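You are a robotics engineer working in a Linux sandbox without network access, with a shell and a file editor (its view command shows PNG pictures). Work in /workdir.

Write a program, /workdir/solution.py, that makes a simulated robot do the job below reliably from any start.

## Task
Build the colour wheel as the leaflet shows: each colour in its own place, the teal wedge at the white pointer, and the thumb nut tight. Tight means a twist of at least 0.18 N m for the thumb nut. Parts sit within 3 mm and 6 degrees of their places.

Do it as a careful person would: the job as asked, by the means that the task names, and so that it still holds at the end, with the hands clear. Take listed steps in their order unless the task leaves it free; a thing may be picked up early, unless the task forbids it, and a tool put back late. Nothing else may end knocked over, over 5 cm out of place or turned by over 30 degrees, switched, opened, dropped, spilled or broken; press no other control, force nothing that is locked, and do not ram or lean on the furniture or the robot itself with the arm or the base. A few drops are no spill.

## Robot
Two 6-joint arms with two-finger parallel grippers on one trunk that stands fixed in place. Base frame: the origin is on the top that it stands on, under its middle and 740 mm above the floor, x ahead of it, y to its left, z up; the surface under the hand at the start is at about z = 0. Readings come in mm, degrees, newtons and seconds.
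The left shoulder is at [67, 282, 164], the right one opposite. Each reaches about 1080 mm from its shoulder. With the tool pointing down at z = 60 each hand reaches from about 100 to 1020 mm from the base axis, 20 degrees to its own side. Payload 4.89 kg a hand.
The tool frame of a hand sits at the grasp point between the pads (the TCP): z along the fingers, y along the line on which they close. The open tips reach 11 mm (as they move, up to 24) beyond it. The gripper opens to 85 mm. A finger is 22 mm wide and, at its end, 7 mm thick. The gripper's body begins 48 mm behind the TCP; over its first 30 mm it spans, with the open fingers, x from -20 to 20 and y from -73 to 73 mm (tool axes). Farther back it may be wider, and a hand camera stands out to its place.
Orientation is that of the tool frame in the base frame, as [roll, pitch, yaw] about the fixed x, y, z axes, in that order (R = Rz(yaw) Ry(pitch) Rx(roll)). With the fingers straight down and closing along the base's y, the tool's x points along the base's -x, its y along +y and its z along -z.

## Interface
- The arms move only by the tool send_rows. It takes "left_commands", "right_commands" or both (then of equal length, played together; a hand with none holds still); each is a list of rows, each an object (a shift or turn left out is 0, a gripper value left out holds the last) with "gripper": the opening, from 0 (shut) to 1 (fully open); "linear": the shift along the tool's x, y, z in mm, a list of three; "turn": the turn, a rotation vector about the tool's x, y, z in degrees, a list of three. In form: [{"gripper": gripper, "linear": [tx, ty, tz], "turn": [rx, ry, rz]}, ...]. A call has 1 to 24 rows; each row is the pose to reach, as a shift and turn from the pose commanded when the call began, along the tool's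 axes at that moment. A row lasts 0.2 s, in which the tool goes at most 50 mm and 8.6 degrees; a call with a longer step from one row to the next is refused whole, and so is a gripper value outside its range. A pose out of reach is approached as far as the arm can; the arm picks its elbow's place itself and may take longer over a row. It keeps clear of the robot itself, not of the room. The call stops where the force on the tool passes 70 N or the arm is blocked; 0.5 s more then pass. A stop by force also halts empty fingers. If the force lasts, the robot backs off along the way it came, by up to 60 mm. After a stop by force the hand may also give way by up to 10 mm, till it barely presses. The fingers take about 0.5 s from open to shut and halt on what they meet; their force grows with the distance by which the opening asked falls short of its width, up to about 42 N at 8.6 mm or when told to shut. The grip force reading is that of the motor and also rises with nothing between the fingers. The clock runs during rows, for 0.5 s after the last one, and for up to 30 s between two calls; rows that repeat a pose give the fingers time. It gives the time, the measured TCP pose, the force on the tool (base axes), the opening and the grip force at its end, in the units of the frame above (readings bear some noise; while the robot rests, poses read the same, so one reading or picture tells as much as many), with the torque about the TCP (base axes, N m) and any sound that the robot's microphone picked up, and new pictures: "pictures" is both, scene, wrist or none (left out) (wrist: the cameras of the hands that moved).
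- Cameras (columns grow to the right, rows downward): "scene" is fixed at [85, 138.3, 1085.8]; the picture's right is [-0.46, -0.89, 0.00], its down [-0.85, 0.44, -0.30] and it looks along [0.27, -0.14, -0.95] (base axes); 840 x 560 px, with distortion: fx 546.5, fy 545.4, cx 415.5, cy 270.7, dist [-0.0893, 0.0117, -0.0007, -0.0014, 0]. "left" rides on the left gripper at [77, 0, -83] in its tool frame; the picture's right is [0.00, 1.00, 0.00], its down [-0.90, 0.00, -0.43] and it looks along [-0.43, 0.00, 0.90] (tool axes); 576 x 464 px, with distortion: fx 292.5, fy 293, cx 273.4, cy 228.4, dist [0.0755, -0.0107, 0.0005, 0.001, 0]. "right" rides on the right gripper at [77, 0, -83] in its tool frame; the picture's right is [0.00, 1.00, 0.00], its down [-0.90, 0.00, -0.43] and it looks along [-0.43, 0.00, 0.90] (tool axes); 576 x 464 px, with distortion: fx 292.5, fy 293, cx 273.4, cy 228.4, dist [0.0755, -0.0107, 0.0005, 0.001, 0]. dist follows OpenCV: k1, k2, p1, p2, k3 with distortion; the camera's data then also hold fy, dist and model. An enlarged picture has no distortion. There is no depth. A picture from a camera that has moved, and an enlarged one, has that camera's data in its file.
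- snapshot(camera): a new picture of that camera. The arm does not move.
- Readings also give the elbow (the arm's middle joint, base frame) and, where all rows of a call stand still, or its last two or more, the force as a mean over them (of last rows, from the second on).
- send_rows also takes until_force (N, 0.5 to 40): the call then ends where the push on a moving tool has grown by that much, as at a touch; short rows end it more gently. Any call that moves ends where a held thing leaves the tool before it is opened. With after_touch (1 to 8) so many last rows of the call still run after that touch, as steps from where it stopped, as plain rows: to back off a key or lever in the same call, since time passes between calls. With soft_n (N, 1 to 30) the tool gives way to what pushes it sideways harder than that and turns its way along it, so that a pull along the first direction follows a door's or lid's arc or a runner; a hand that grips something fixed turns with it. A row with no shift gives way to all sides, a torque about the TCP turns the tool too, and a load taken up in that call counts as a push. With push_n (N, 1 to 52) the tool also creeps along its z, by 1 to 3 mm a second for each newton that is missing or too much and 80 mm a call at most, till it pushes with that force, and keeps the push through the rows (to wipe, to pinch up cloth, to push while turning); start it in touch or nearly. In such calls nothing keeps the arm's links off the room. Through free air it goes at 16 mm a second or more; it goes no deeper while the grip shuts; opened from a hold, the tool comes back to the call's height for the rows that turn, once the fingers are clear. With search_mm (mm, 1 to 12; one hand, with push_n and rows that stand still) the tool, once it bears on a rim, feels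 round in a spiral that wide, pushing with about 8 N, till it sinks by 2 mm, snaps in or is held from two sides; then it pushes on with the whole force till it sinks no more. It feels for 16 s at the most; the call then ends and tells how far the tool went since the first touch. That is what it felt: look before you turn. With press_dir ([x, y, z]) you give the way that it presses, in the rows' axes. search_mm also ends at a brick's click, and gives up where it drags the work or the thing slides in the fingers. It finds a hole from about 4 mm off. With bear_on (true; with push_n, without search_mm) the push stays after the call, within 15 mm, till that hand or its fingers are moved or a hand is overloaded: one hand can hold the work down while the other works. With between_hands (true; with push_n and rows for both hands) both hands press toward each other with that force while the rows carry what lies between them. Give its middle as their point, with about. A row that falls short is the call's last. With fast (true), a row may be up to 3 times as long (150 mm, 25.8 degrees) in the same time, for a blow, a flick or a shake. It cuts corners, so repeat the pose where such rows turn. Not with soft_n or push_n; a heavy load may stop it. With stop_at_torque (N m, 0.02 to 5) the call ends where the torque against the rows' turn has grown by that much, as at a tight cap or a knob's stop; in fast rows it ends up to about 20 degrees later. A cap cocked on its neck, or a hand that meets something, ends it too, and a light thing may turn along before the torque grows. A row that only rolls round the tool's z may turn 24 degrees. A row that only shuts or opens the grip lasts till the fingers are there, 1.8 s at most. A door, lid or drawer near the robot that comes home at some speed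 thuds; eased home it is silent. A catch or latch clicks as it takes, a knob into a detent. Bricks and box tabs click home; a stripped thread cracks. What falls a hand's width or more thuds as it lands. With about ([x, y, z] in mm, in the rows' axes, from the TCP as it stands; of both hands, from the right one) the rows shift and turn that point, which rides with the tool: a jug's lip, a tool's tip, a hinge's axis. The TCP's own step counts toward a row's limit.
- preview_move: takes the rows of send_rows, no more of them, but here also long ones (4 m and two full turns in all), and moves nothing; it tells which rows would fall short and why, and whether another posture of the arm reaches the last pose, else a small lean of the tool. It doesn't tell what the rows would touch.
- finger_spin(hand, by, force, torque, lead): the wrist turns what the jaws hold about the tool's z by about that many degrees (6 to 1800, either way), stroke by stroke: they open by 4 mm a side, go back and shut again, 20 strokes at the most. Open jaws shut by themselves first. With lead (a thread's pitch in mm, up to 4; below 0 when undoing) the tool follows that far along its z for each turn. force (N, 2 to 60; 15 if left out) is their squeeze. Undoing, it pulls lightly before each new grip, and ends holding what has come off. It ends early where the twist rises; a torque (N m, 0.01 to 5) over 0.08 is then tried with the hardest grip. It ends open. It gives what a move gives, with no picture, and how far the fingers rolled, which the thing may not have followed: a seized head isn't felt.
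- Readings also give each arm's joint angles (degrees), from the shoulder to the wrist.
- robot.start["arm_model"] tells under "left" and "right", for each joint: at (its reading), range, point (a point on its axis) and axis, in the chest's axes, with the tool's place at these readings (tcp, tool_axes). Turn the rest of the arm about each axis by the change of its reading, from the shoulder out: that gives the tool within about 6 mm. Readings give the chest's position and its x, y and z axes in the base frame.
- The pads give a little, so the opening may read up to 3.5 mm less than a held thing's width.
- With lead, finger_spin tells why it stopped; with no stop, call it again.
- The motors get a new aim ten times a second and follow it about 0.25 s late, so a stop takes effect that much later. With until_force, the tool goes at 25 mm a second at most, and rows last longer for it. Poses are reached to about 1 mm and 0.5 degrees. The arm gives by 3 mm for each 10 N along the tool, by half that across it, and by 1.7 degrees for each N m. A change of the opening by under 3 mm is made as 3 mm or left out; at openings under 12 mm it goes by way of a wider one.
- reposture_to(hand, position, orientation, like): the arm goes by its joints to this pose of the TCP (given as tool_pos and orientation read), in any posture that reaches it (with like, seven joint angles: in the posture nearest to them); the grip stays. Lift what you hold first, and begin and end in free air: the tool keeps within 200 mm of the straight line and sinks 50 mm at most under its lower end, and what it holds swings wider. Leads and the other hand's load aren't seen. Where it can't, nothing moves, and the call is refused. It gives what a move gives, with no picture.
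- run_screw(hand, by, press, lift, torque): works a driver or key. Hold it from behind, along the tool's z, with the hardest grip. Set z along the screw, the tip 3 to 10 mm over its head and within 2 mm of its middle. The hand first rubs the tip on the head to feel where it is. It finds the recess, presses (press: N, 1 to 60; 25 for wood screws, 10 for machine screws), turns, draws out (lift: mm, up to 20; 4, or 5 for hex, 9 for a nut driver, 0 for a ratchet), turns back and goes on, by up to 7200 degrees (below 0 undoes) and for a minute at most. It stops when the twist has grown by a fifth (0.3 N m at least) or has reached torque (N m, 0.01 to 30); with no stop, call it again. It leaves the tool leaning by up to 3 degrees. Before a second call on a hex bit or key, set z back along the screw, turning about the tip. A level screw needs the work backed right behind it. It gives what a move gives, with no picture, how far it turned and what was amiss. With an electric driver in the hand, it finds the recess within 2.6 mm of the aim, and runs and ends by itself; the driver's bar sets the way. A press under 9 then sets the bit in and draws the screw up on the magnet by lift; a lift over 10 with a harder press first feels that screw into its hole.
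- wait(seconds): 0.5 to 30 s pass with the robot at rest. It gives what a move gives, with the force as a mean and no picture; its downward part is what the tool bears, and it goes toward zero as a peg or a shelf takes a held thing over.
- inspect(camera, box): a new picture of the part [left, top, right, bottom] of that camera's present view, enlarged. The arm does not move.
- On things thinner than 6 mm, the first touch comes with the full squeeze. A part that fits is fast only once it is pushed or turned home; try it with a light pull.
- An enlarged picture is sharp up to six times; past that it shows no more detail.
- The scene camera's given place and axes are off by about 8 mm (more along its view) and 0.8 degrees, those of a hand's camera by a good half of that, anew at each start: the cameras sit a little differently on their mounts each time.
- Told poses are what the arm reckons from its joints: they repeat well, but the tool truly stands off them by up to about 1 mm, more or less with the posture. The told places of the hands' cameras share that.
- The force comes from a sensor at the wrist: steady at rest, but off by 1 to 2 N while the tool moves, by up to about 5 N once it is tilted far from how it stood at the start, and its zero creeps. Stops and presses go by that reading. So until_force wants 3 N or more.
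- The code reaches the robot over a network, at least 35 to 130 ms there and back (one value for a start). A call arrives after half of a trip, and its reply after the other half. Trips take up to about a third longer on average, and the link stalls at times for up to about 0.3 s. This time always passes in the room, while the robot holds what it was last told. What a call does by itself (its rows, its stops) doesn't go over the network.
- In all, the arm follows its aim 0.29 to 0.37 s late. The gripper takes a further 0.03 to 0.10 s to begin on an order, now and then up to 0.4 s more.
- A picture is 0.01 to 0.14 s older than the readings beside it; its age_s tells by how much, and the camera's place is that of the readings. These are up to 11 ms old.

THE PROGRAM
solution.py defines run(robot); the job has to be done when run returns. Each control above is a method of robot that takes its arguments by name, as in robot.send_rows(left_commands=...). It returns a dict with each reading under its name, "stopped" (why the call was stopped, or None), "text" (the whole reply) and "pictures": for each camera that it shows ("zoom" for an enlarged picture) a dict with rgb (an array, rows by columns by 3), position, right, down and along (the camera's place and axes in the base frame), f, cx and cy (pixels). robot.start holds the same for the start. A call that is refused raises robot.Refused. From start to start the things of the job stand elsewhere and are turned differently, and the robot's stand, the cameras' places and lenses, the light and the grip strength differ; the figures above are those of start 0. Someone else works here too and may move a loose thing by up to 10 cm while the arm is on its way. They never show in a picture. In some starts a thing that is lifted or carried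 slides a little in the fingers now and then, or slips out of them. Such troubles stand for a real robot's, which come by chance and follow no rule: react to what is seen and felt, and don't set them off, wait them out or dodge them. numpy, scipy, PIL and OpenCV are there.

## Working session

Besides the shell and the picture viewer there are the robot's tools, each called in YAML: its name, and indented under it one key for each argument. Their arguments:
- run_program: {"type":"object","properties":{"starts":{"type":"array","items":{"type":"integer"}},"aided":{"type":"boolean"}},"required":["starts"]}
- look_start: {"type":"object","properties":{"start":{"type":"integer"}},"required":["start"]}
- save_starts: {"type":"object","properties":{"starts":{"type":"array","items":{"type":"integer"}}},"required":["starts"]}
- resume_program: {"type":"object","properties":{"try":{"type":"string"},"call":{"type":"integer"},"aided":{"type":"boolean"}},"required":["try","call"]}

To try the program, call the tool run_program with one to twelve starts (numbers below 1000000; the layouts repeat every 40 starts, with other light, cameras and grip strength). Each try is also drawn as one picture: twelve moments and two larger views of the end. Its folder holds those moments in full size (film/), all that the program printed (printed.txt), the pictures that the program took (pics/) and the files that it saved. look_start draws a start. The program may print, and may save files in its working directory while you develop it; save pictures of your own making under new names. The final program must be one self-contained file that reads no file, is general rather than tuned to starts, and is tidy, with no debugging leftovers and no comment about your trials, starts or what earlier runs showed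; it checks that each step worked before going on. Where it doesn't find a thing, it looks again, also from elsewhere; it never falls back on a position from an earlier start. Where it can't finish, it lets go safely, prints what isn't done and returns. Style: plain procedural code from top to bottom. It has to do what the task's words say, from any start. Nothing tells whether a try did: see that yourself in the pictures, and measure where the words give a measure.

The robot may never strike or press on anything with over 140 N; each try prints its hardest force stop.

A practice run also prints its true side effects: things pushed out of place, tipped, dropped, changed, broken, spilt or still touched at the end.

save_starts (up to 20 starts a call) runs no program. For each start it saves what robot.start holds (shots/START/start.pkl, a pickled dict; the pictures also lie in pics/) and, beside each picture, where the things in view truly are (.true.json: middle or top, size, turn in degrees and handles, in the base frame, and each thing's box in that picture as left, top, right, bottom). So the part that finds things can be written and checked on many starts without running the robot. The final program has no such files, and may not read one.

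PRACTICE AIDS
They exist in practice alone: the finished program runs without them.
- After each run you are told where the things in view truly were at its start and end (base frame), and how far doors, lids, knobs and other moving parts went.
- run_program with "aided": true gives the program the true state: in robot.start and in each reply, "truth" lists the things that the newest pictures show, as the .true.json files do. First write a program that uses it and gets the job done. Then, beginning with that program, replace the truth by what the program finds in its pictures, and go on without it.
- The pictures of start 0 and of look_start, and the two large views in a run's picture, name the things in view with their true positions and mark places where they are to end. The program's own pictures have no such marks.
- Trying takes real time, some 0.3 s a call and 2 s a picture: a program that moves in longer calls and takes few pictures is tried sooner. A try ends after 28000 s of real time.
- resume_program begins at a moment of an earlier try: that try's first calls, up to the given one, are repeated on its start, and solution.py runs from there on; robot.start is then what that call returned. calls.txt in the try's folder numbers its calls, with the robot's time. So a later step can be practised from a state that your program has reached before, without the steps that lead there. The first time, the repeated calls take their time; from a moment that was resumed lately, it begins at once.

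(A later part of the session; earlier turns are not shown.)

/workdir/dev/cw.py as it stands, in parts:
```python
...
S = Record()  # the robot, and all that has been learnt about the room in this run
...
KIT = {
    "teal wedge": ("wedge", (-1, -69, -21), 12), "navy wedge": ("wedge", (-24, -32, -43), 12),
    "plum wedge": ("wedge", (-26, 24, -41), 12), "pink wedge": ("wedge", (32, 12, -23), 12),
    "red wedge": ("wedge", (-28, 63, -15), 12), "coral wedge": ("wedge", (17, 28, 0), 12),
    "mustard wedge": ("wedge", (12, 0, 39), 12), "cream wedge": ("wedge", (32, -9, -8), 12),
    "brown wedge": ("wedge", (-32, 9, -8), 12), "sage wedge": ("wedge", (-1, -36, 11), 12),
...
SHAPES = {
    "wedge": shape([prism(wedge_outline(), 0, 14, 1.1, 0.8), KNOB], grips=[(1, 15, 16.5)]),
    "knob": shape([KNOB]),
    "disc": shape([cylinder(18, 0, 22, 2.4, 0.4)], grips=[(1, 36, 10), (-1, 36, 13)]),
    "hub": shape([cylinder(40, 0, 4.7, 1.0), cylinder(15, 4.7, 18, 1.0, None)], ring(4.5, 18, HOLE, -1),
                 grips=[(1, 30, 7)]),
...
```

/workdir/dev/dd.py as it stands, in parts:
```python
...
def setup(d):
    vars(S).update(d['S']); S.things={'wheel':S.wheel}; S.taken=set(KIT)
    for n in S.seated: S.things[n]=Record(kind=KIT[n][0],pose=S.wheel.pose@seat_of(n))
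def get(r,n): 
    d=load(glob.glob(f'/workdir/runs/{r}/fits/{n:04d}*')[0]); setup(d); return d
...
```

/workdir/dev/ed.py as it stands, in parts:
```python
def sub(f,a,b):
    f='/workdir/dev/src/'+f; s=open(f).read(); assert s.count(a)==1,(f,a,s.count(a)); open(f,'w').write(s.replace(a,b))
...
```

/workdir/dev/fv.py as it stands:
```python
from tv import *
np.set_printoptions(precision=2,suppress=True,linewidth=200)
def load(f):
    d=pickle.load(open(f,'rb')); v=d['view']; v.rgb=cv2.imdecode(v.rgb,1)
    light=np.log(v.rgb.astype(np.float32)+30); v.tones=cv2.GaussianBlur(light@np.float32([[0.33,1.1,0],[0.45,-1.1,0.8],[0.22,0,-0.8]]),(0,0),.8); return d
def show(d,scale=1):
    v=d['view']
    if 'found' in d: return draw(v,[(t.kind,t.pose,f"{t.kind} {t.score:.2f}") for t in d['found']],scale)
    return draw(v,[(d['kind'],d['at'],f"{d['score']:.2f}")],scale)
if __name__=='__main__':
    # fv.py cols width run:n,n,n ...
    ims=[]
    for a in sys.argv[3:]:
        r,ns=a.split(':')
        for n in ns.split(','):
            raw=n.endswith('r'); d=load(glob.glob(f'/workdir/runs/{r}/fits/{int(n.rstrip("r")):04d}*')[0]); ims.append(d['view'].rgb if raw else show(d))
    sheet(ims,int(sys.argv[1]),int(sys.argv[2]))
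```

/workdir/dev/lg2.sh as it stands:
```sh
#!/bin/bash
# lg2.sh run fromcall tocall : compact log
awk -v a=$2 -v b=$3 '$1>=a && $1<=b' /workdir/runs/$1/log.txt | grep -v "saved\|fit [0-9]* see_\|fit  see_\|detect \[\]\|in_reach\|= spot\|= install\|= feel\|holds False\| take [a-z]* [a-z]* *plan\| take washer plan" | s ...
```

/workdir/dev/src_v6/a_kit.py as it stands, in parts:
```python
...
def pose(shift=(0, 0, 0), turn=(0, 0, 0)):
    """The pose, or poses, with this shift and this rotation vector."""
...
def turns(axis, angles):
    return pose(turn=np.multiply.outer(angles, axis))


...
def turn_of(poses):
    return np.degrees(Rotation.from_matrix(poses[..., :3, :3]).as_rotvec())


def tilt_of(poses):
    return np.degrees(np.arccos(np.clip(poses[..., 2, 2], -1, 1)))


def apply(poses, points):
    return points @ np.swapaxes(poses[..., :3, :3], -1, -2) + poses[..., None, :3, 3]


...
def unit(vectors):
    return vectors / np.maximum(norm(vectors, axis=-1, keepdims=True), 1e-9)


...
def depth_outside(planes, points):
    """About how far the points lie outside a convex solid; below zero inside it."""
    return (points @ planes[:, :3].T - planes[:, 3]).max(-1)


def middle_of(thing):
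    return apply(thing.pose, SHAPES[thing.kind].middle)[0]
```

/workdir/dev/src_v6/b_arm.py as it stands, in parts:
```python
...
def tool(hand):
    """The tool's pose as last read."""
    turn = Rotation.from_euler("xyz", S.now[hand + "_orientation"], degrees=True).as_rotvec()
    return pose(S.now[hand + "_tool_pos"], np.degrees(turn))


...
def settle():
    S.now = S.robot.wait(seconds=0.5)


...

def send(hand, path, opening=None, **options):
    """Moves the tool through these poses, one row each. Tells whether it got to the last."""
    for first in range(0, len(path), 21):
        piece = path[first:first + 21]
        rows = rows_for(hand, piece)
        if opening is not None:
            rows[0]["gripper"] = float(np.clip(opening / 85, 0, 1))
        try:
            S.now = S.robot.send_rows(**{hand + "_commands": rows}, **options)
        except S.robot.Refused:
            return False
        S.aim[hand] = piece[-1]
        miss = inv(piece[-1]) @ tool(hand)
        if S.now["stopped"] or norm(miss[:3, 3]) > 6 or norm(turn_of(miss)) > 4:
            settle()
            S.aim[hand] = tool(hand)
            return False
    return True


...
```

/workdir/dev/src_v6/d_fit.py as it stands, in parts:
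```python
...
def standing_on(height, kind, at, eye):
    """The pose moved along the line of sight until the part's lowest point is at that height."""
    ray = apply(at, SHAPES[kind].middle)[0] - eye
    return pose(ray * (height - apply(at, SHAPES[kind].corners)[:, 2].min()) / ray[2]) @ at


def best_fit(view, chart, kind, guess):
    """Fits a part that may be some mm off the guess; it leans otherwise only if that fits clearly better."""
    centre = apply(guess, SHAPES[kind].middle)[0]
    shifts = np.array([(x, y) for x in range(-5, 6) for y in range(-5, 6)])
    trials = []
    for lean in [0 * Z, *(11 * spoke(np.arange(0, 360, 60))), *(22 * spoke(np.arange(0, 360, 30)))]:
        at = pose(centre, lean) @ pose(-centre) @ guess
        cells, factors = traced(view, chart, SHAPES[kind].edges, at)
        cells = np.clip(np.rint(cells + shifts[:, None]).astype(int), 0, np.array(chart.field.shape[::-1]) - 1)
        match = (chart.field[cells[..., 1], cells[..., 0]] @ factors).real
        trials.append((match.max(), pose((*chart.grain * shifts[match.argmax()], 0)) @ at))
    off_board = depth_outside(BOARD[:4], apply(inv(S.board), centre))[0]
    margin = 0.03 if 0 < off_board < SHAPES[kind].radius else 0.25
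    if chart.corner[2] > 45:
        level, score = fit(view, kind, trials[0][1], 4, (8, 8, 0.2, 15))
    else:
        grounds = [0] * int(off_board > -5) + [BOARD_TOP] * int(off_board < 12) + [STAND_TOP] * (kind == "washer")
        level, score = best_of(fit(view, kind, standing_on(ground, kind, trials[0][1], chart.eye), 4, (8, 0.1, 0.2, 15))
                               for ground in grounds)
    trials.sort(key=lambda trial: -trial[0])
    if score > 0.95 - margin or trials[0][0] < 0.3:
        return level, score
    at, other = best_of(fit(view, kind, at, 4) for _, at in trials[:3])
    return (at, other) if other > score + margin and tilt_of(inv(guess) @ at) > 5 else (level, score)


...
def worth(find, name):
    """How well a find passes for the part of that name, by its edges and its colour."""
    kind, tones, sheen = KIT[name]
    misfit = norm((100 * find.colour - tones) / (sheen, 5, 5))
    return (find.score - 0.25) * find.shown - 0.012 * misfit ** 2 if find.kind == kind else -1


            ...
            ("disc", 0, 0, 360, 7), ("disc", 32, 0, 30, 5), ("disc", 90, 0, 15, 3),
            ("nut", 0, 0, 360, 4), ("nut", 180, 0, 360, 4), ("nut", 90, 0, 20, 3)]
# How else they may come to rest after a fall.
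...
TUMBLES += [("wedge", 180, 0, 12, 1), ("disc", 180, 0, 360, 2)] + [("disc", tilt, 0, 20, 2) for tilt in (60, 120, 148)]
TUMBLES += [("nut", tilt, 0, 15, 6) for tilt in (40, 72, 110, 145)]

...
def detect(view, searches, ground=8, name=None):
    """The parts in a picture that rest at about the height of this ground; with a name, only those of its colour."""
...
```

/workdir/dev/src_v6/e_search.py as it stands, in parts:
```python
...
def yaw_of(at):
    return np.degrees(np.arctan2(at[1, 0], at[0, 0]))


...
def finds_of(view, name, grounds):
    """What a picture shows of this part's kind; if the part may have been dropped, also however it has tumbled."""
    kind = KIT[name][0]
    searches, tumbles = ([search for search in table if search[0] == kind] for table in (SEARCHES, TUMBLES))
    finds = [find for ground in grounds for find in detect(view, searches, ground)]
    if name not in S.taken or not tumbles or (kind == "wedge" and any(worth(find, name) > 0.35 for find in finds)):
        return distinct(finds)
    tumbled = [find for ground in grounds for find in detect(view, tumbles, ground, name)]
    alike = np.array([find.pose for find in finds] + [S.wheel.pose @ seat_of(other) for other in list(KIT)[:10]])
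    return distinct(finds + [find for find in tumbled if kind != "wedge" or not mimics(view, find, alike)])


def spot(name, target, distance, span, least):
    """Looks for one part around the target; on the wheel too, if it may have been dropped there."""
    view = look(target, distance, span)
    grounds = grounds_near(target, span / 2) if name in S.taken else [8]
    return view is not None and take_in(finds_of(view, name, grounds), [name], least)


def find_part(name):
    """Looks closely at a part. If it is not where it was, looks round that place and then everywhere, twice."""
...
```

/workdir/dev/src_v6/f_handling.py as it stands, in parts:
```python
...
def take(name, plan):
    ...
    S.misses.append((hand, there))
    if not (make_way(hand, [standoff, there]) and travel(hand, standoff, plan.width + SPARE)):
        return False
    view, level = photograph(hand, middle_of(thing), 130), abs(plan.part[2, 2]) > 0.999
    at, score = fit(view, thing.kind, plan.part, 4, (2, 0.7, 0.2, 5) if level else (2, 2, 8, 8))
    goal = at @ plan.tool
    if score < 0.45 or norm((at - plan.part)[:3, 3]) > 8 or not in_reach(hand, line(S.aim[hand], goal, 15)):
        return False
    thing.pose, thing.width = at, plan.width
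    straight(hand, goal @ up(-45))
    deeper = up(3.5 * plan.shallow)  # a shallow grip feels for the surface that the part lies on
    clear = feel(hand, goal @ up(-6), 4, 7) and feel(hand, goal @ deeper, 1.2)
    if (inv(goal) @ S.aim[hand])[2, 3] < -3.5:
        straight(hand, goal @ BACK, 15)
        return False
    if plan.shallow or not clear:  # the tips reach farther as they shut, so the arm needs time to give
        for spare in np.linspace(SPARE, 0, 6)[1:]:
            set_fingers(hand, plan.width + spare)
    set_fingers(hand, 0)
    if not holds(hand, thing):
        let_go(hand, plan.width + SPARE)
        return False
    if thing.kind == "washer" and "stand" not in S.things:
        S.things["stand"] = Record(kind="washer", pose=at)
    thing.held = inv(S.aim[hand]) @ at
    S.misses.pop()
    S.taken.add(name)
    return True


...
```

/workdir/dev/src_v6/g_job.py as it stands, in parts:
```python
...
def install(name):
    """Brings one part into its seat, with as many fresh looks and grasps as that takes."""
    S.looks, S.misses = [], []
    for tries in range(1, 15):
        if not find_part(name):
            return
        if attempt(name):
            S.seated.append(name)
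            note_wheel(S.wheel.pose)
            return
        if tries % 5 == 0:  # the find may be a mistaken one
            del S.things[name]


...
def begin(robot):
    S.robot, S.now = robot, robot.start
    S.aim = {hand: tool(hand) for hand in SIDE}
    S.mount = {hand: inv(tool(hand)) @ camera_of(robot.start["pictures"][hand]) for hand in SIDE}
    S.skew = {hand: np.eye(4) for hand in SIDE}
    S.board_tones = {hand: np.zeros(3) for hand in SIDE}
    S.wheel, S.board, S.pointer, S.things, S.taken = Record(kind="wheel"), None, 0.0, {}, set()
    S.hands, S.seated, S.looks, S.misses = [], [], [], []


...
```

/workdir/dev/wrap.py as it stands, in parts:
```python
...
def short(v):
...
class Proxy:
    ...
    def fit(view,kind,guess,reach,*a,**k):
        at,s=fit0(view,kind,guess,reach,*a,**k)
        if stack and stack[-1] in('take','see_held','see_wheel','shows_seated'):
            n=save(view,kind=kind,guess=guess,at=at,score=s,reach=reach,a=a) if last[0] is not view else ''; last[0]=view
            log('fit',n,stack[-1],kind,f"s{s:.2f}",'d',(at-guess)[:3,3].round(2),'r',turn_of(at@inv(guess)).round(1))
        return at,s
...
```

View /workdir/dev/a.png

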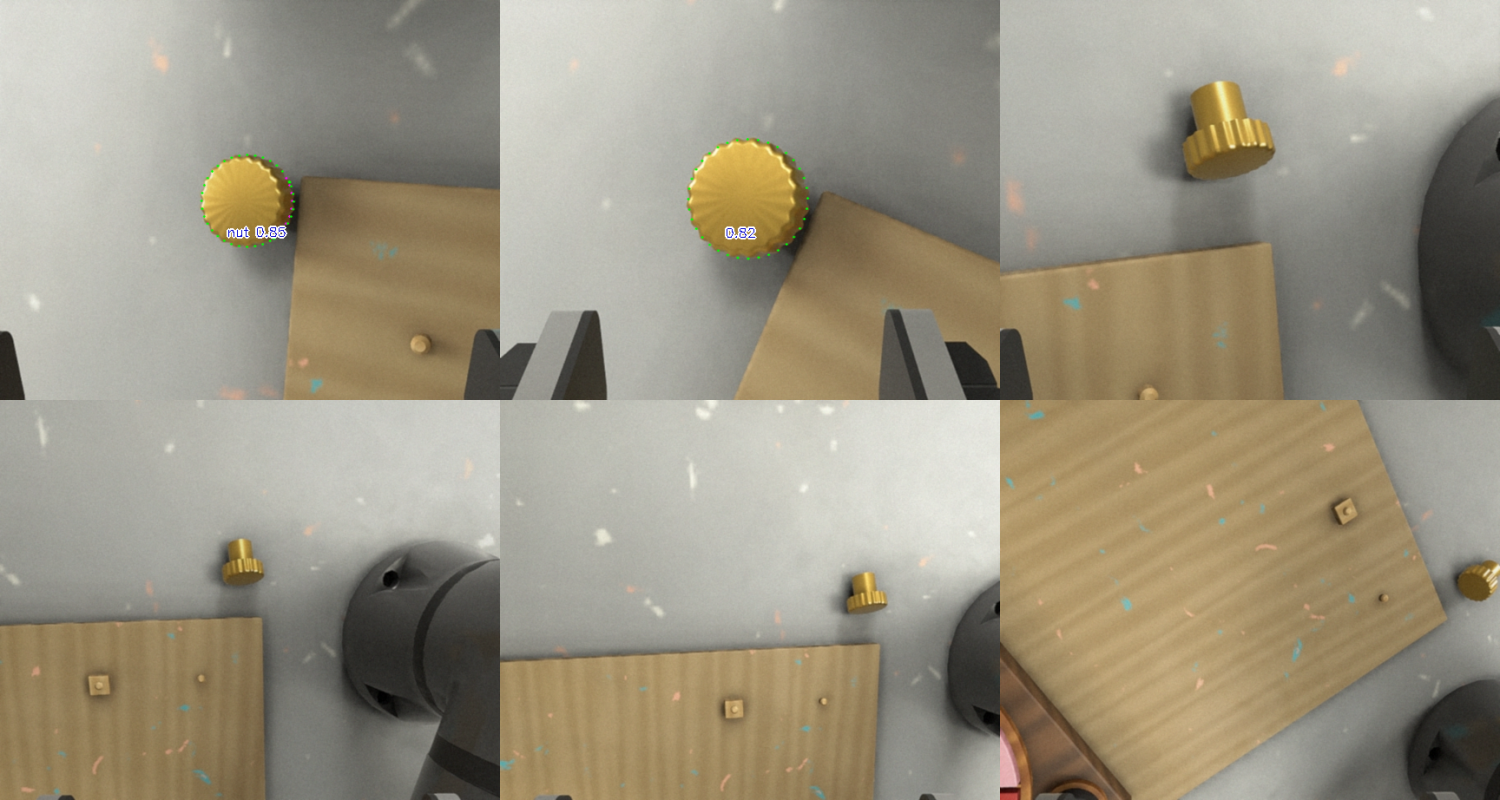

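```bash
cd /workdir/dev; export OMP_NUM_THREADS=1 OPENBLAS_NUM_THREADS=1; sed -n '20,23p' ../runs/034_start264/log.txt | grep -o "nut\[[^]]*\]t[0-9]* s[0-9.]* c\[[^]]*\]\|saved.*"; cat dd.py; cat > t15.py <<'E'
from dd import *
import glob
from fv import load
d0=load(glob.glob('/workdir/runs/034_start264/fits/0146*')[0]); vars(S).update(d0['S']); S.things={}
print('board',S.board[:3,3],yaw_of(S.board))
at0=d0['found'][0].pose
print(at0)
for n in (3,4,146,147):
    d=load(glob.glob(f'/workdir/runs/034_start264/fits/{n:04d}*')[0]); v=d['view']
    eye=v.camera[:3,3]; m=apply(at0,SHAPES['nut'].middle)[0]
    print(n,'eye',eye.round(),'dir',unit(eye-m).round(2))
    a,s=fit(v,'nut',at0,4); print('  free',middle_of(Record(kind='nut',pose=a)).round(1),a[:3,2].round(2),round(s,2))
    lev=standing_on(0,'nut',pose(m-SHAPES['nut'].middle),eye)
    a,s=fit(v,'nut',lev,4,(8,.1,.2,15)); print('  level',middle_of(Record(kind='nut',pose=a)).round(1),round(s,2))
    a,s=fit(v,'nut',a,4); print('  level-free',middle_of(Record(kind='nut',pose=a)).round(1),a[:3,2].round(2),round(s,2))
E
python3 t15.py
```

```text
nut[ 215.8 -455.    13.4]t0 s0.71 c[-22.   6.  24.]
saved 7
nut[ 215.1 -454.9   19. ]t18 s0.84 c[14.  5. 26.]
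saved 8
from fv import *
import wrap, cw
def setup(d):
    vars(S).update(d['S']); S.things={'wheel':S.wheel}; S.taken=set(KIT)
    for n in S.seated: S.things[n]=Record(kind=KIT[n][0],pose=S.wheel.pose@seat_of(n))
def get(r,n): 
    d=load(glob.glob(f'/workdir/runs/{r}/fits/{n:04d}*')[0]); setup(d); return d
if __name__=='__main__':
    dist0=cw.distinct
    def distinct(f):
        for t in f: print('    ',wrap.short(t),f'ev {evidence(t):.1f}')
        return dist0(f)
    cw.distinct=distinct
    for a in sys.argv[1:]:
        r,ns=a.split(':')
        for n in ns.split(','):
            d=get(r,int(n)); print(r,n,d['ground']); print('  ->',wrap.short(cw.detect(d['view'],d['kinds'],d['ground'])))
board [355.62 -10.53  -0.03] 0.057687755691771286
[[   1.      0.01   -0.05  216.08]
 [   0.      0.96    0.29 -458.51]
 [   0.05   -0.29    0.95    6.86]
 [   0.      0.      0.      1.  ]]
3 eye [324. 188. 402.] dir [0.14 0.85 0.51]
  free [ 215.5 -454.6   19.7] [-0.05  0.29  0.95] 0.0
  level [ 213.7 -465.    13.4] 0.0
  level-free [ 213.7 -465.    13.4] [0. 0. 1.] 0.0
4 eye [144. 189. 402.] dir [-0.1   0.86  0.51]
  free [ 215.5 -454.6   19.7] [-0.05  0.29  0.95] 0.0
  level [ 216.6 -465.1   13.4] 0.0
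  level-free [ 216.6 -465.1   13.4] [0. 0. 1.] 0.0
146 eye [ 208. -375.  215.] dir [-0.03  0.38  0.93]
  free [ 215.9 -455.    18.5] [-0.08  0.29  0.96] 0.75
  level [ 215.4 -455.    13.5] 0.81
  level-free [ 215.2 -454.6   14.4] [ 0.01 -0.04  1.  ] 0.79
147 eye [ 207. -394.  211.] dir [-0.04  0.3   0.95]
  free [ 216.  -456.5   19.4] [-0.1   0.35  0.93] 0.79
  level [ 215.2 -455.3   13.5] 0.79
  level-free [ 215.2 -454.2   15. ] [-0.02 -0.09  1.  ] 0.79
```

```bash
cd /workdir/dev; for a in "264 598 622" "266 468 500" "271 592 640" "272 562 595" "265 385 425"; do set -- $a; echo "== $1"; W=210 ./lg2.sh 034_start$1 $2 $3 | grep -v "home_in\|= review\|shows_seated"; done
```

```text
== 264
 601 838.8 install gold disc
 601 838.8 spot gold disc [462.1 272.9 20. ] 210 170 0.15
 605 843.4 = detect [disc[460.4 274.5 22.5]t3 s0.87 c[-10. 5. 30.]] cpu1.8
 605 843.4 = plan_grasp plan(left cost 7 rest None w36 lean 0 U[ -3. 408. 44. 0. 93. -98.]) 
 608 848.7 send short left U [ -4. 410. 114. 0. 93. -99.] at [ -4. 416. 112. 1. 93. -98.] J [4.3, 0.5, 0.0, 126.2, 126.1, 92.9, 98.5] | 
 608 848.7 = travel False 
 608 848.7 = take False 
 608 848.7 spot gold disc [460.4 274.5 22.5] 210 170 0.15
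 612 853.4 = detect [disc[461.1 274. 22.5]t2 s0.85 c[-8. 5. 30.], disc[517.7 337.2 27.3]t56 s0.36 c[ 2. -14. -19.]] cpu1.5
 612 853.4 = plan_grasp plan(left cost 7 rest None w36 lean 0 U[ -2. 405. 44. -2. 90. 2.]) 
 616 858.6 fit 116 take disc s0.89 d [-0.32 0.06 0. ] r [-0. 0. -1.3]
 621 865.9 = take True 
== 266
 469 622.4 install white disc
 469 622.4 spot white disc [354.8 420.5 22.1] 210 170 0.15
 473 627.8 = detect [disc[354.8 420.4 23.1]t3 s0.94 c[ 48. -14. -16.]] cpu1.8
 473 627.8 = plan_grasp plan(left cost 11 rest None w36 lean 0 U[ 27. 262. 45. -3. 90. -2.]) 
 477 633.2 fit 91 take disc s0.92 d [0.18 0.19 0.12] r [-0. -0.2 1.5]
 484 642.9 = take False 
 484 642.9 spot white disc [355. 420.6 23.2] 210 170 0.15
 488 647.4 spot white disc [355. 420.6 23.2] 360 380 0.25
 492 652.1 = detect [disc[257.7 437.3 20.5]t1 s0.97 c[-12. -17. -20.], disc[461.7 322.9 17.8]t3 s0.87 c[-3. 5. 31.], disc[407. 347.1 22.3]t3 s0.86 c[ 52. -14. -17.], disc[444.9 420. 21.6]t2 s0.75 c[-55. -13. -1
 492 652.1 spot white disc [407. 347.1 22.3] 210 170 0.25
 496 657.5 = detect [disc[407.7 347.2 23.3]t3 s0.95 c[ 51. -14. -17.], disc[461.7 323.9 20.7]t4 s0.79 c[-3. 6. 32.]] cpu1.8
 496 657.5 = plan_grasp plan(left cost 8 rest None w36 lean 0 U[ 12. 323. 45. -1. 87. 70.]) 
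 500 662.8 fit 95 take disc s0.93 d [ 0.15 0.08 -0. ] r [-0. -0.1 1.1]
== 271
 593 840.2 install gold disc
 593 840.2 spot gold disc [190.3 452.2 13.6] 210 170 0.15
 597 846.5 = detect [disc[188.9 451.9 15.5]t28 s0.92 c[-9. 6. 27.]] cpu1.7
 597 846.5 = plan_grasp plan(left cost 110 rest None w36 lean 50 U[ 55. 102. 40. 21. 101. -136.]) 
 602 855.3 fit 117 take disc s0.79 d [-0.23 -1.29 0.65] r [1.5 0.6 0.9]
 603 855.3 = take False 
 603 855.3 spot gold disc [188.9 451.9 15.5] 210 170 0.15
 608 861.7 = detect [disc[188.8 450.9 15.8]t28 s0.90 c[-9. 9. 30.]] cpu1.6
 608 861.7 = plan_grasp plan(left cost 176 rest None w36 lean 50 U[ 57. 98. 41. 21. 101. -136.]) 
 622 874.0 fit 119 take disc s0.84 d [-0.28 -0.74 0.22] r [0.6 1.1 0. ]
 623 874.0 = take False 
 623 874.0 spot gold disc [188.8 450.9 15.8] 210 170 0.15
 627 877.4 = detect [disc[188.3 449.9 15.8]t27 s0.88 c[-10. 9. 33.]] cpu1.5
 627 877.4 = plan_grasp plan(right cost 185 rest None w36 lean 50 U[ 66. 845. 40. -2. 66. -103.]) 
 635 896.8 fit 121 take disc s0.80 d [-0.29 0.64 0.48] r [-0.6 0.3 -0.5]
 640 904.3 = take True 
== 272
 562 795.8 install black disc
 562 795.8 spot black disc [446.3 422.7 20.4] 210 170 0.15
 566 801.1 = detect [disc[446. 420.8 22.3]t2 s0.89 c[-60. -13. -20.]] cpu1.7
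 566 801.1 = plan_grasp plan(left cost 12 rest None w36 lean 0 U[ 21. 360. 44. -2. 89. 26.]) 
 570 806.6 fit 109 take disc s0.87 d [-0.22 -0.08 0.32] r [-0. 0. -0.2]
 577 817.1 = take False 
 577 817.1 spot black disc [445.7 420.7 22.6] 210 170 0.15
 581 821.7 = detect [disc[389.1 434.1 23.2]t4 s0.88 c[-61. -13. -18.]] cpu1.7
 581 821.7 = plan_grasp plan(left cost 14 rest None w36 lean 0 U[ 28. 299. 45. 4. 88. 112.]) 
 585 826.4 fit 111 take disc s0.87 d [ 0.68 -0.26 -0.81] r [ 1.5 -2.3 -0.6]
 590 834.3 = take True 
 592 837.9 put_in left black disc
== 265
 388 535.7 = detect [wedge[ 463.1 -150.5 27.5]t0 s0.77 c[-32. 9. -9.]] cpu1.2
 388 535.7 = plan_grasp plan(right cost 22 rest None w15 lean 0 U[ 18. 464. 53. -0. 90. -87.]) cpu1.2
 392 542.0 fit 74 take wedge s0.68 d [-0.54 0.23 -0.52] r [ 0.1 -0. -0.1]
 397 549.0 = take True 
 399 552.5 put_in right brown wedge
 402 556.7 send short left U [ 35. 340. 330. -0. 90. 0.] at [ 36. 334. 326. -0. 90. 0.] J [-35.8, -22.0, 0.0, 110.6, 88.8, 89.7, -0.1] | 
 402 556.7 = travel False 
 402 556.7 = make_way False 
 402 556.7 = carry None 
 402 556.7 = put_in False 
 404 559.3 put_down right wedge[ 462.6 -150.3 27. ]t0 s0.77 c[-32. 9. -9.] 0
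 410 563.5 ! send_rows touch row 15 F [0.1, -0.1, 0.7] P [388.1, -212.5, 52.5] w 14.0
 413 570.9 = put_down None 
 417 576.2 spot brown wedge [ 390.7 -211.4 27.2] 210 170 0.15
 421 578.9 = detect [wedge[ 389.2 -212. 27.5]t0 s0.73 c[-41. 10. -9.]] 
 421 578.9 = plan_grasp plan(right cost 27 rest None w15 lean 0 U[ 12. 363. 53. -0. 90. -167.]) cpu1.3
 425 585.3 fit 78 take wedge s0.73 d [-0.23 -0.29 -0.08] r [ 0.1 -0. 0.1]
```

```bash
cd /workdir/dev; for d in ../runs/0{24,28,34}_*; do n=${d##*start}; echo -n "$((n%40)) $n: "; grep -A3 "install thumb nut" $d/log.txt | head -4 | grep -o "nut\[[^]]*\]t[0-9]* s[0-9.]*" | head -2 | tr '\n' ' '; grep "take thumb nut" $d/log.txt | grep -o "plan(.*" | cut -c1-45 | head -3 | tr '\n' ' '; echo; done | sort -n
```

```text
0 120: nut[ 247.6 -366.9   25.5]t0 s0.71 plan(left cost 82 rest None w30 lean 0 U[-67. 
1 121: nut[ 268.6 -387.6   25.5]t0 s0.78 plan(left cost 91 rest None w30 lean 0 U[-66. 
2 122: nut[ 147.9 -342.2   13.5]t180 s0.84 plan(right cost 327 rest 90 w18 lean 130 U[ 2 plan(right cost 171 rest 0 w30 lean 50 U[-13. plan(right cost 12 rest None w30 lean 0 U[ -4 
3 243: nut[ 262.3 -434.5   27.6]t7 s0.85 plan(left cost 132 rest None w30 lean 0 U[-70 
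4 124: nut[ 244.  -421.7   13.5]t0 s0.82 plan(left cost 103 rest None w30 lean 0 U[-69 plan(left cost 108 rest None w30 lean 0 U[-69 
5 245: nut[ 269.4 -432.3   13.5]t0 s0.79 plan(left cost 106 rest None w30 lean 0 U[-67 
6 246: nut[ 217.1 -474.1   13.5]t0 s0.78 plan(right cost 145 rest 0 w30 lean 25 U[-37. plan(right cost 9 rest None w30 lean 0 U[-14. 
7 127: nut[ 179.5 -394.7   13.5]t0 s0.81 plan(right cost 176 rest 0 w30 lean 38 U[-13. plan(right cost 11 rest None w30 lean 0 U[ 17 
8 248: nut[ 253.1 -363.2   25.5]t0 s0.80 plan(left cost 82 rest None w30 lean 0 U[-67. 
9 129: nut[ 282.9 -419.4   25.5]t0 s0.78 plan(left cost 105 rest None w30 lean 0 U[-66 
10 250: nut[ 244.9 -216.3   13.5]t0 s0.84 plan(left cost 32 rest None w30 lean 0 U[-62. 
11 131: nut[ 152.1 -369.9   13.5]t180 s0.82 
12 252: nut[ 193.7 -402.1   18.1]t18 s0.84 plan(right cost 164 rest 0 w30 lean 38 U[  2. plan(right cost 203 rest 0 w30 lean 38 U[-25. plan(right cost 11 rest None w30 lean 0 U[ -4 
13 133: nut[ 90.  -47.7  13.5]t180 s0.79 plan(right cost 312 rest 90 w18 lean 130 U[ 4 plan(left cost 167 rest 0 w30 lean 38 U[-10.  plan(left cost 10 rest None w30 lean 0 U[-32. 
14 254: nut[ 228.8 -409.6   13.5]t0 s0.80 plan(left cost 102 rest None w30 lean 0 U[-69 
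15 135: nut[ 242.6 -504.4   13.5]t180 s0.81 plan(left cost 409 rest 90 w18 lean 142 U[-65 plan(left cost 410 rest 90 w18 lean 130 U[ -6 plan(left cost 175 rest 0 w30 lean 50 U[ 23.  
16 256: nut[ 275.9 -358.6   25.4]t0 s0.80 plan(left cost 82 rest None w30 lean 0 U[-65. 
17 257: nut[ 206.6 -411.7   13.5]t0 s0.79 plan(left cost 144 rest None w30 lean 0 U[-71 
18 258: nut[ 207.8 -150.8   25.5]t0 s0.76 plan(left cost 20 rest None w30 lean 0 U[-62. plan(left cost 137 rest 0 w30 lean 12 U[ -6.  
19 259: nut[ 273.7 -371.6   25.5]t0 s0.76 plan(left cost 86 rest None w30 lean 0 U[-65. 
20 140: nut[ 227.5 -440.3   13.5]t0 s0.76 plan(left cost 131 rest None w30 lean 0 U[-70 plan(right cost 146 rest 0 w30 lean 25 U[-21. plan(right cost 12 rest None w30 lean 0 U[ -4 
21 261: nut[ 228.6 -444.9   13.5]t180 s0.85 plan(right cost 303 rest 90 w18 lean 130 U[ - plan(right cost 177 rest 0 w30 lean 50 U[ 35. plan(right cost 9 rest None w30 lean 0 U[ 11. 
22 262: nut[ 229.1 -397.3   25.5]t0 s0.80 plan(left cost 96 rest None w30 lean 0 U[-69. 
23 263: nut[ 211.8 -439.8   30.1]t19 s0.88 plan(left cost 151 rest None w30 lean 0 U[-70 
24 264: nut[ 215.5 -454.6   19.7]t17 s0.85 plan(right cost 154 rest 0 w30 lean 25 U[-13. 
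25 265: nut[ 267.2 -414.6   13.5]t0 s0.78 plan(left cost 100 rest None w30 lean 0 U[-67 
26 266: nut[ 218.  -377.7   25.5]t0 s0.75 plan(left cost 87 rest None w30 lean 0 U[-69. 
27 147: plan(left cost 50 rest None w30 lean 0 U[-70. 
28 268: nut[ 272.3 -441.6   13.5]t0 s0.85 plan(left cost 113 rest None w30 lean 0 U[-67 
29 269: nut[ 253.  -433.3   25.5]t0 s0.78 plan(left cost 109 rest None w30 lean 0 U[-68 
30 270: nut[ 209.4 -416.3   13.5]t0 s0.82 plan(left cost 146 rest None w30 lean 0 U[-71 
31 271: nut[ 209.2 -362.6   25.5]t0 s0.80 plan(left cost 102 rest None w30 lean 0 U[-70 plan(left cost 79 rest None w30 lean 0 U[-68. 
32 272: nut[ 166.3 -372.7   13.5]t0 s0.82 plan(right cost 189 rest 0 w30 lean 38 U[ -1. plan(right cost 12 rest None w30 lean 0 U[ -4 
33 273: nut[ 280.4 -410.8   13.5]t0 s0.79 plan(left cost 99 rest None w30 lean 0 U[-66. 
35 275: nut[ 282.3 -176.1   25.5]t0 s0.74 plan(left cost 26 rest None w30 lean 0 U[-57. 
39 159: nut[ 175.5 -387.4   13.5]t0 s0.83 plan(right cost 189 rest 0 w30 lean 38 U[-13. plan(right cost 184 rest 0 w30 lean 38 U[-11. plan(right cost 11 rest None w30 lean 0 U[ 17 
```

```bash
cd /workdir/dev; export OMP_NUM_THREADS=1 OPENBLAS_NUM_THREADS=1; cat tr.py | head -20; cat > t15.py <<'E'
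from dd import *
import glob,re
for run in sorted(glob.glob('/workdir/runs/02[48]_*')+glob.glob('/workdir/runs/034_*')):
    for f in sorted(glob.glob(run+'/fits/*_spot.pkl')):
        d=pickle.load(open(f,'rb'))
        if 'found' not in d or d['kinds'][0][0]!=KIT[d['name']][0] or d['ground']!=8: continue
        fs=[t for t in d['found'] if 5<tilt_of(t.pose)<60 or 120<tilt_of(t.pose)<175]
        fs=[t for t in fs if worth(t,d['name'])>0.15 and worth(t,d['name'])>=max(worth(t,n) for n in KIT)]
        if not fs: continue
        d=load(f); setup(d); v=d['view']; eye=v.camera[:3,3]
        if norm(eye-middle_of(fs[0]))>260: continue
        for t in fs:
            sh=SHAPES[t.kind]; low=apply(t.pose,sh.corners)[:,2].min()
            a=standing_on(0,t.kind,t.pose,eye); gap=depth_outside(BOARD,apply(inv(S.board)@a,sh.corners)).min()
            m=middle_of(t); lv=pose(m,yaw_of(t.pose)*Z)@(turns(Y,180) if tilt_of(t.pose)>90 else np.eye(4))@pose(-sh.middle)
            ls=[fit(v,t.kind,standing_on(g,t.kind,lv,eye),4,(8,.1,.2,15))[1] for g in (0,12)]
            print(run[-12:],f[-13:-9],d['name'],m.round(),f't{tilt_of(t.pose):.0f} s{t.score:.2f} level {ls[0]:.2f} {ls[1]:.2f} low {low:.1f} gap {gap:.1f}')
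E
python3 t15.py > t15.out; grep -c . t15.out; grep nut t15.out; grep -v nut t15.out | awk '{print $(NF),$(NF-2),$(NF-7),$(NF-6),$(NF-5),$(NF-4),$4,$1,$2}' | sort -n | awk 'NR<=8 || NR%6==0 || $1>1.5'
```

```text
import json,glob
def truth(s):
    D={}
    for f in glob.glob(f'/workdir/shots/{s}/pics/*.true.json'):
        for t in json.load(open(f))['things']: D[t['name']]=t
    return D
if __name__=='__main__':
    for s in range(40):
        D=truth(s); 
        b=[t for n,t in D.items() if 'base' in n or 'wheel' in n]
        o=[]
        for n,t in D.items():
            c=t['centre']
            k=n.split()[0][:3]+('D' if 'disc' in n else '')
            o.append(f"{k}{c[0]:.0f},{c[1]:.0f}"+(f"t{t['tilt']:.0f}" if t.get('tilt') else '')+('_' if t['foot_top_z'][0]==0 and not t.get('tilt') else ''))
        print(s,' '.join(o))
54
028_start243 0145 thumb nut [ 262. -435.   28.] t7 s0.85 level 0.35 0.77 low 13.2 gap -1.9
028_start252 0146 thumb nut [ 194. -402.   18.] t18 s0.84 level 0.84 0.33 low 2.5 gap 5.2
034_start263 0152 thumb nut [ 212. -440.   30.] t19 s0.88 level 0.39 0.80 low 14.5 gap 1.5
034_start264 0146 thumb nut [ 215. -455.   20.] t17 s0.85 level 0.83 0.33 low 4.2 gap 5.7
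034_start271 0159 thumb nut [ 226. -350.   28.] t40 s0.65 level 0.51 0.31 low 12.0 gap -5.8
034_start272 0156 thumb nut [ 435. -306.   28.] t40 s0.74 level 0.30 0.24 low 12.0 gap -5.8
-3.7 4.7 s0.53 level 0.19 0.18 disc 028_start261 0094
-0.5 -1.3 s0.87 level 0.28 0.28 wedge 028_start254 0068
-0.3 -2.2 s0.86 level 0.15 0.19 disc 034_start269 0146
-0.0 -0.2 s0.80 level 0.22 0.21 wedge 028_start257 0009
-0.0 -0.4 s0.72 level 0.21 0.20 wedge 028_start256 0041
0.0 -0.5 s0.71 level 0.20 0.32 wedge 034_start273 0065
0.0 -0.6 s0.79 level 0.31 0.27 wedge 034_start263 0071
0.1 -0.3 s0.80 level 0.22 0.31 wedge 034_start271 0041
0.2 -0.3 s0.79 level 0.20 0.21 wedge 034_start270 0009
0.5 -0.5 s0.78 level 0.27 0.20 wedge 028_start248 0065
0.9 -0.1 s0.72 level 0.19 0.31 wedge 028_start252 0065
1.1 -0.3 s0.75 level 0.28 0.17 wedge 034_start272 0009
1.6 -1.8 s0.86 level 0.19 0.25 wedge 034_start271 0017
1.9 -1.4 s0.78 level 0.16 0.15 wedge 028_start259 0043
2.0 -2.1 s0.82 level 0.25 0.15 wedge 028_start250 0009
2.5 -4.1 s0.80 level 0.35 0.22 disc 034_start263 0112
2.6 -2.3 s0.82 level 0.25 0.17 disc 028_start259 0126
2.9 -2.0 s0.89 level 0.22 0.16 disc 034_start273 0090
2.9 -2.9 s0.83 level 0.34 0.30 disc 028_start245 0119
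2.9 0.2 s0.85 level 0.46 0.38 disc 028_start261 0096
3.0 -2.1 s0.91 level 0.26 0.31 disc 034_start272 0090
3.0 -2.2 s0.92 level 0.29 0.26 disc 034_start264 0090
3.1 -2.1 s0.92 level 0.30 0.22 disc 034_start269 0130
3.1 -3.5 s0.85 level 0.26 0.15 disc 034_start262 0118
3.2 -2.3 s0.78 level 0.29 0.16 disc 034_start271 0100
3.4 -1.8 s0.90 level 0.25 0.28 disc 028_start248 0090
3.4 -2.5 s0.91 level 0.25 0.24 disc 028_start257 0092
3.6 -2.5 s0.71 level 0.16 0.13 disc 034_start272 0100
```

```bash
cd /workdir/dev; for a in "271 770 838" "272 770 825"; do set -- $a; echo "== $1"; W=210 ./lg2.sh 034_start$1 $2 $3 | grep -v "home_in\|= review\|shows_seated"; done;  grep -v nut t15.out | awk '{s=substr($(NF-7),2); m=($(NF-5)>$(NF-4))?$(NF-5):$(NF-4); print s-m,$(NF-8),$4}' | sort -n | head -5;  grep -v nut t15.out | awk '{print $(NF-8)}' | sort | uniq -c | tr '\n' ' '
```

```text
== 271
 778 1086.5 fit 153 take nut s0.76 d [0.29 0.39 0.11] r [ 0. 0. -0.5]
 783 1094.4 = take True cpu5.3
 785 1098.0 put_in left thumb nut
 787 1098.0 ! send_rows stopped in row 3 (left hand): the held thing left the tool; the commanded pose is now the measured one | F [-0.1, -0.2, -1.1] P [272.2, -279.3, 127.1] w 0.0
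 788 1100.5 = travel False 
 788 1100.5 = carry None 
 788 1100.5 = put_in False 
 788 1100.5 spot thumb nut [ 271.9 -279.3 21.4] 210 170 0.15
 797 1119.2 spot thumb nut [ 271.9 -279.3 21.4] 360 380 0.25
 801 1123.9 = detect [nut[ 224.4 -346.1 25.4]t0 s0.82 c[-22. 6. 29.]] 
 801 1123.9 = detect [nut[ 226. -346.2 19.5]t11 s0.82 c[-20. 6. 29.]] cpu1.4
 801 1123.9 spot thumb nut [ 226. -346.2 19.5] 210 170 0.25
 805 1130.1 = detect [nut[ 224.1 -345.9 25.5]t0 s0.82 c[-7. 6. 29.]] cpu1.1
 805 1130.1 = detect [nut[ 226.4 -350.1 28.1]t40 s0.65 c[-13. 6. 29.]] cpu1.3
 805 1130.1 = plan_grasp plan(left cost 79 rest None w30 lean 0 U[-68. 772. 50. 0. 90. 4.]) 
 814 1153.5 fit 160 take nut s0.78 d [0.01 0.35 0.21] r [ 0. 0. -0.9]
 819 1161.5 = take True 
 821 1165.0 put_in left thumb nut
 834 1178.3 ! send_rows touch row 7 F [-0.2, -0.6, -2.7] P [354.9, 40.4, 117.4] w 30.0
 836 1182.9 press None dz 0.0 base [-0.1 -0.2 80.2]
 836 1182.9 = put_in True 
 836 1182.9 tighten left nut[354.2 40.8 93.7]t0 s0.82 c[-7. 6. 29.]
 837 1182.9 ! finger_spin None | fingers rolled: 1100.0 strokes: 7 F [-0.8, 0.6, -0.7] P [354.7, 40.7, 113.6] w 44.9
 838 1249.7 tz 0.02
== 272
 772 1066.6 = detect [nut[ 166.3 -372.7 13.5]t0 s0.82 c[-19. 5. 27.]] cpu1.0
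 772 1066.6 = plan_grasp plan(right cost 189 rest 0 w30 lean 38 U[ -1. 114. 40. 33. 109. -27.]) 
 776 1071.7 fit 153 take nut s0.78 d [-0.42 -0.27 0.01] r [0. 0. 0.7]
 781 1079.3 = take True 
 783 1083.4 put_down right nut[ 165.9 -372.9 13.5]t0 s0.82 c[-19. 5. 27.] 0
 789 1088.4 ! send_rows touch row 14 F [2.7, -1.1, 0.4] P [441.1, -303.1, 53.3] w 30.0
 792 1095.8 = put_down None 
 792 1095.8 spot thumb nut [ 434.1 -310. 26. ] 210 170 0.15
 796 1099.2 = detect [nut[ 434. -309.9 25.5]t0 s0.86 c[-33. 10. 28.]] 
 796 1099.2 = detect [nut[ 435.5 -305.5 28.1]t40 s0.74 c[-25. 9. 27.]] 
 796 1099.2 = plan_grasp plan(right cost 12 rest None w30 lean 0 U[ -4. 366. 50. -0. 90. -41.]) 
 800 1104.2 fit 157 take nut s0.80 d [-0.06 -0.5 0.3 ] r [ 0. -0. -0.1]
 805 1112.1 = take True 
 807 1115.6 put_in right thumb nut
 821 1131.2 ! send_rows touch row 7 F [-0.4, -1.4, -0.4] P [354.4, 39.9, 118.0] w 29.5
 823 1135.7 press None dz 0.0 base [-0.3 -0. 80. ]
 823 1135.7 = put_in True 
 823 1135.7 tighten right nut[354. 40. 93.5]t0 s0.86 c[-33. 10. 28.]
 824 1135.7 ! finger_spin None | fingers rolled: 1100.0 strokes: 7 F [-0.7, -1.4, -0.9] P [354.1, 39.1, 115.1] w 44.5
 825 1203.9 tz 0.0
0.34 t24 disc
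0.39 t22 wedge
0.39 t36 disc
0.41 t15 wedge
0.41 t20 wedge
      1 t11       1 t12       2 t13       7 t14       6 t15       1 t16       1 t17       1 t18       2 t19       2 t20       2 t22       5 t24       3 t27       5 t28       4 t29       2 t30       1 t34       1 t36       1 t38 
```

```bash
cd /workdir/dev; export OMP_NUM_THREADS=1 OPENBLAS_NUM_THREADS=1; cat > t16.py <<'E'
from dd import *
import glob,re,inspect
src=inspect.getsource(cw.best_fit)
src=src.replace("if score > 0.95 - margin or trials[0][0] < 0.3:","if trials[0][0] < 0.3:").replace("    return (at, other) if","    REC.append((kind,round(score,2),round(other,2),round(float(tilt_of(inv(guess)@at))),round(float(tilt_of(guess))),round(off_board),centre.round()))\n    return (at, other) if")
REC=cw.REC=[]; exec(src,vars(cw))
for run in sorted(glob.glob('/workdir/runs/028_*')+glob.glob('/workdir/runs/034_*')):
    for f in sorted(glob.glob(run+'/fits/*_spot.pkl')):
        d=pickle.load(open(f,'rb'))
        if 'found' not in d or d['kinds'][0][0]!=KIT[d['name']][0] or d['ground']!=8 or d['kinds'][0][1]!=0: continue
        fs=[t for t in d['found'] if worth(t,d['name'])>0.15 and worth(t,d['name'])>=max(worth(t,n) for n in KIT)]
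        if not fs or not (5<tilt_of(fs[0].pose)<60 or fs[0].kind=='nut'): continue
        d=load(f); setup(d); REC.clear(); r=cw.detect(d['view'],d['kinds'],8)
        rs=[x for x in REC if norm((x[-1]-middle_of(fs[0]))[:2])<12 and x[4] in (0,180)]
        rs.sort(key=lambda x:-max(x[1:3]))
        if rs: print(run[-12:],f[-13:-9],'was t%d'%tilt_of(fs[0].pose),*rs[0][:-1],'diff %.2f'%(rs[0][2]-rs[0][1]))
E
python3 t16.py > t16.out; grep nut t16.out | sort -k12 -n -r | head -12;  grep -v nut t16.out | sort -k12 -n | head -12
```

```text
034_start264 0253 was t21 nut 0.54 0.86 22 0 27 diff 0.32
034_start264 0248 was t13 nut 0.39 0.66 13 0 33 diff 0.27
034_start264 0171 was t16 nut 0.23 0.5 16 0 38 diff 0.27
034_start264 0223 was t23 nut 0.21 0.47 24 0 46 diff 0.26
034_start264 0203 was t22 nut 0.58 0.84 23 0 27 diff 0.26
028_start261 0159 was t89 nut 0.27 0.45 18 0 -135 diff 0.18
034_start264 0176 was t0 nut 0.59 0.72 34 0 28 diff 0.13
034_start269 0181 was t0 nut 0.78 0.9 19 0 -1 diff 0.12
028_start252 0148 was t0 nut 0.77 0.88 25 0 30 diff 0.11
028_start243 0145 was t6 nut 0.74 0.85 7 0 2 diff 0.11
028_start257 0147 was t0 nut 0.79 0.89 18 0 23 diff 0.10
028_start259 0157 was t0 nut 0.76 0.85 4 0 -12 diff 0.09
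028_start245 0118 was t28 disc 0.26 0.55 29 0 17 diff 0.29
034_start272 0119 was t9 disc 0.57 0.86 9 0 -56 diff 0.29
028_start259 0042 was t24 wedge 0.35 0.68 24 0 19 diff 0.33
034_start263 0022 was t14 wedge 0.34 0.68 14 0 18 diff 0.34
028_start261 0094 was t24 disc 0.15 0.53 24 0 15 diff 0.38
028_start261 0096 was t35 disc 0.46 0.85 36 0 14 diff 0.39
034_start272 0099 was t37 disc 0.34 0.73 37 0 16 diff 0.39
034_start273 0065 was t21 wedge 0.32 0.71 22 0 4 diff 0.39
028_start252 0065 was t20 wedge 0.31 0.72 20 0 9 diff 0.41
028_start256 0041 was t14 wedge 0.31 0.72 15 0 6 diff 0.41
034_start264 0065 was t14 wedge 0.31 0.74 14 0 18 diff 0.43
034_start263 0023 was t13 wedge 0.27 0.71 14 0 19 diff 0.44
```

```bash
cd /workdir/dev; export OMP_NUM_THREADS=1 OPENBLAS_NUM_THREADS=1; cat ed.py | head -20; python3 - <<'E'
from ed import *
sub('d_fit.py','''    margin = 0.03 if 0 < off_board < SHAPES[kind].radius else 0.25
''','')
sub('d_fit.py','if score > 0.95 - margin or','if score > 0.75 or')
sub('d_fit.py','if other > score + margin and','if other > score + 0.2 and')
sub('d_fit.py','("nut", 180, 0, 360, 4), ("nut", 90, 0, 20, 3)]','("nut", 180, 0, 360, 4), ("nut", 90, 0, 20, 3), ("nut", 72, 0, 15, 6)]')
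sub('d_fit.py','for tilt in (40, 72, 110, 145)]','for tilt in (40, 110, 145)]')
sub('f_handling.py','''    S.taken.add(name)
''','')
sub('f_handling.py','''    thing.pose, thing.width = at, plan.width
''','''    thing.pose, thing.width = at, plan.width
    S.upset.add(name)
''')
sub('e_search.py','name not in S.taken','name not in S.upset')
sub('e_search.py','name in S.taken','name in S.upset')
sub('g_job.py','S.things, S.taken =','S.things, S.upset =')
sub('g_job.py','''        if not find_part(name):
            return
''','''        if not find_part(name):
            S.upset.add(name)
            return
''')
sub('b_arm.py','''        S.aim[hand] = piece[-1]
        miss = inv(piece[-1]) @ tool(hand)
        if S.now["stopped"] or norm(miss[:3, 3]) > 6 or norm(turn_of(miss)) > 4:
            settle()
            S.aim[hand] = tool(hand)
            return False
''','''        S.aim[hand], stopped = piece[-1], S.now["stopped"]
        if stopped or not arrived(hand):
            settle()
        if stopped or not arrived(hand):
            S.aim[hand] = tool(hand)
            return False
''')
sub('b_arm.py','''def send(hand, path''','''def arrived(hand):
    miss = inv(S.aim[hand]) @ tool(hand)
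    return norm(miss[:3, 3]) < 6 and norm(turn_of(miss)) < 4


def send(hand, path''')
E
grep -n "taken" src/*.py *.py | grep -v "^cw\|^lib0" | cut -c1-160; python3 build.py; sed -i 's/S.taken=set(KIT)/S.upset=set(KIT)/' dd.py
cat > t17.py <<'E'
from dd import *
import glob,time
for n in [7,8,146,148,149,150,151,152,154,171,176,203,204,223,248,253]:
    d=get('034_start264',n); S.upset=set(); t=time.time(); a=finds_of(d['view'],'thumb nut',[8]); t1=time.time()-t; S.upset=set(KIT); b=finds_of(d['view'],'thumb nut',[8])
    print(n,f'{t1:.1f}s',wrap.short([x for x in a if worth(x,'thumb nut')>0.1]),'|',wrap.short([x for x in b if worth(x,'thumb nut')>0.1]))
E
python3 t17.py
```

```text
def sub(f,a,b):
    f='/workdir/dev/src/'+f; s=open(f).read(); assert s.count(a)==1,(f,a,s.count(a)); open(f,'w').write(s.replace(a,b))
def func(f,name,new):
    """replace a whole top-level function"""
    import re
    f='/workdir/dev/src/'+f; s=open(f).read(); m=re.search(r'^def '+name+r'\(.*?(?=^\S|\Z)',s,re.S|re.M) if False else None
    a=s.index('def '+name+'('); m=re.search(r'\n\n\n\S',s[a:]); b=a+m.start() if m else len(s.rstrip('\n'))
    open(f,'w').write(s[:a]+new.strip('\n')+s[b:] if new else s[:a-3]+s[b:])
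src/f_handling.py:53:    """Poses with this tilt in which a part could be left on free spots of the board, handy to be taken up again."""
src/f_handling.py:70:    """A part's pose; a round part is taken as rolled about its axis so that its y is level."""
src/g_job.py:47:        if tries % 5 == 0:  # the find may be a mistaken one
dd.py:4:    vars(S).update(d['S']); S.things={'wheel':S.wheel}; S.taken=set(KIT)
plan1.py:6:    S.taken=getattr(S,'taken',set())
7 2.8s [nut[ 213.5 -457.3   17. ]t37 s0.82 c[-12.   4.  25.]] | [nut[ 214.7 -456.6   18.6]t36 s0.87 c[-10.   4.  25.]]
8 2.0s [nut[ 215.8 -455.1   13.4]t0 s0.79 c[11.  5. 26.]] | [nut[ 215.8 -455.1   13.4]t0 s0.79 c[11.  5. 26.]]
146 1.3s [nut[ 214.4 -457.8   18.4]t31 s0.80 c[ 8.  5. 26.]] | [nut[ 214.4 -457.8   18.4]t31 s0.80 c[ 8.  5. 26.]]
148 2.0s [] | []
149 1.8s [nut[ 220.9 -481.5   13.1]t72 s0.85 c[-3.  6. 25.]] | [nut[ 220.9 -481.5   13.1]t72 s0.85 c[-3.  6. 25.]]
150 2.6s [nut[ 221.  -481.5   13.1]t72 s0.83 c[-0.  5. 26.]] | [nut[ 221.  -481.5   13.1]t72 s0.83 c[-0.  5. 26.]]
151 1.4s [] | []
152 1.2s [nut[ 222.2 -482.9   14.7]t90 s0.47 c[-3.  6. 25.]] | [nut[ 222.2 -482.9   14.7]t90 s0.47 c[-3.  6. 25.]]
154 1.1s [nut[ 222.8 -479.4   13.1]t72 s0.39 c[-53.   8.  24.]] | [nut[ 220.5 -471.2   19.4]t145 s0.40 c[-53.   8.  25.]]
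171 1.5s [nut[ 220.8 -481.3   13.1]t72 s0.86 c[-14.   6.  23.]] | [nut[ 220.8 -481.3   13.1]t72 s0.86 c[-14.   6.  23.]]
176 1.9s [nut[ 218.5 -471.2   13.4]t0 s0.59 c[-65.  11.  26.]] | [nut[ 220.6 -474.8   16.1]t40 s0.68 c[-65.  12.  27.]]
203 1.7s [nut[ 219.1 -472.6   13.5]t23 s0.84 c[-63.  12.  26.]] | [nut[ 219.1 -472.6   13.5]t23 s0.84 c[-63.  12.  26.]]
204 2.0s [] | [nut[ 225.1 -475.4   19.4]t145 s0.37 c[-54.   7.  24.]]
223 1.8s [nut[ 223.3 -476.8   29.3]t24 s0.47 c[-16.   5.  21.]] | [nut[ 223.3 -476.8   29.3]t24 s0.47 c[-16.   5.  21.]]
248 1.5s [nut[ 220.8 -481.7   13.1]t72 s0.82 c[-48.   9.  25.]] | [nut[ 220.8 -481.7   13.1]t72 s0.82 c[-48.   9.  25.]]
253 2.1s [nut[ 221.6 -471.9   11.8]t22 s0.86 c[-62.  11.  27.]] | [nut[ 221.6 -471.9   11.8]t22 s0.86 c[-62.  11.  27.]]
```

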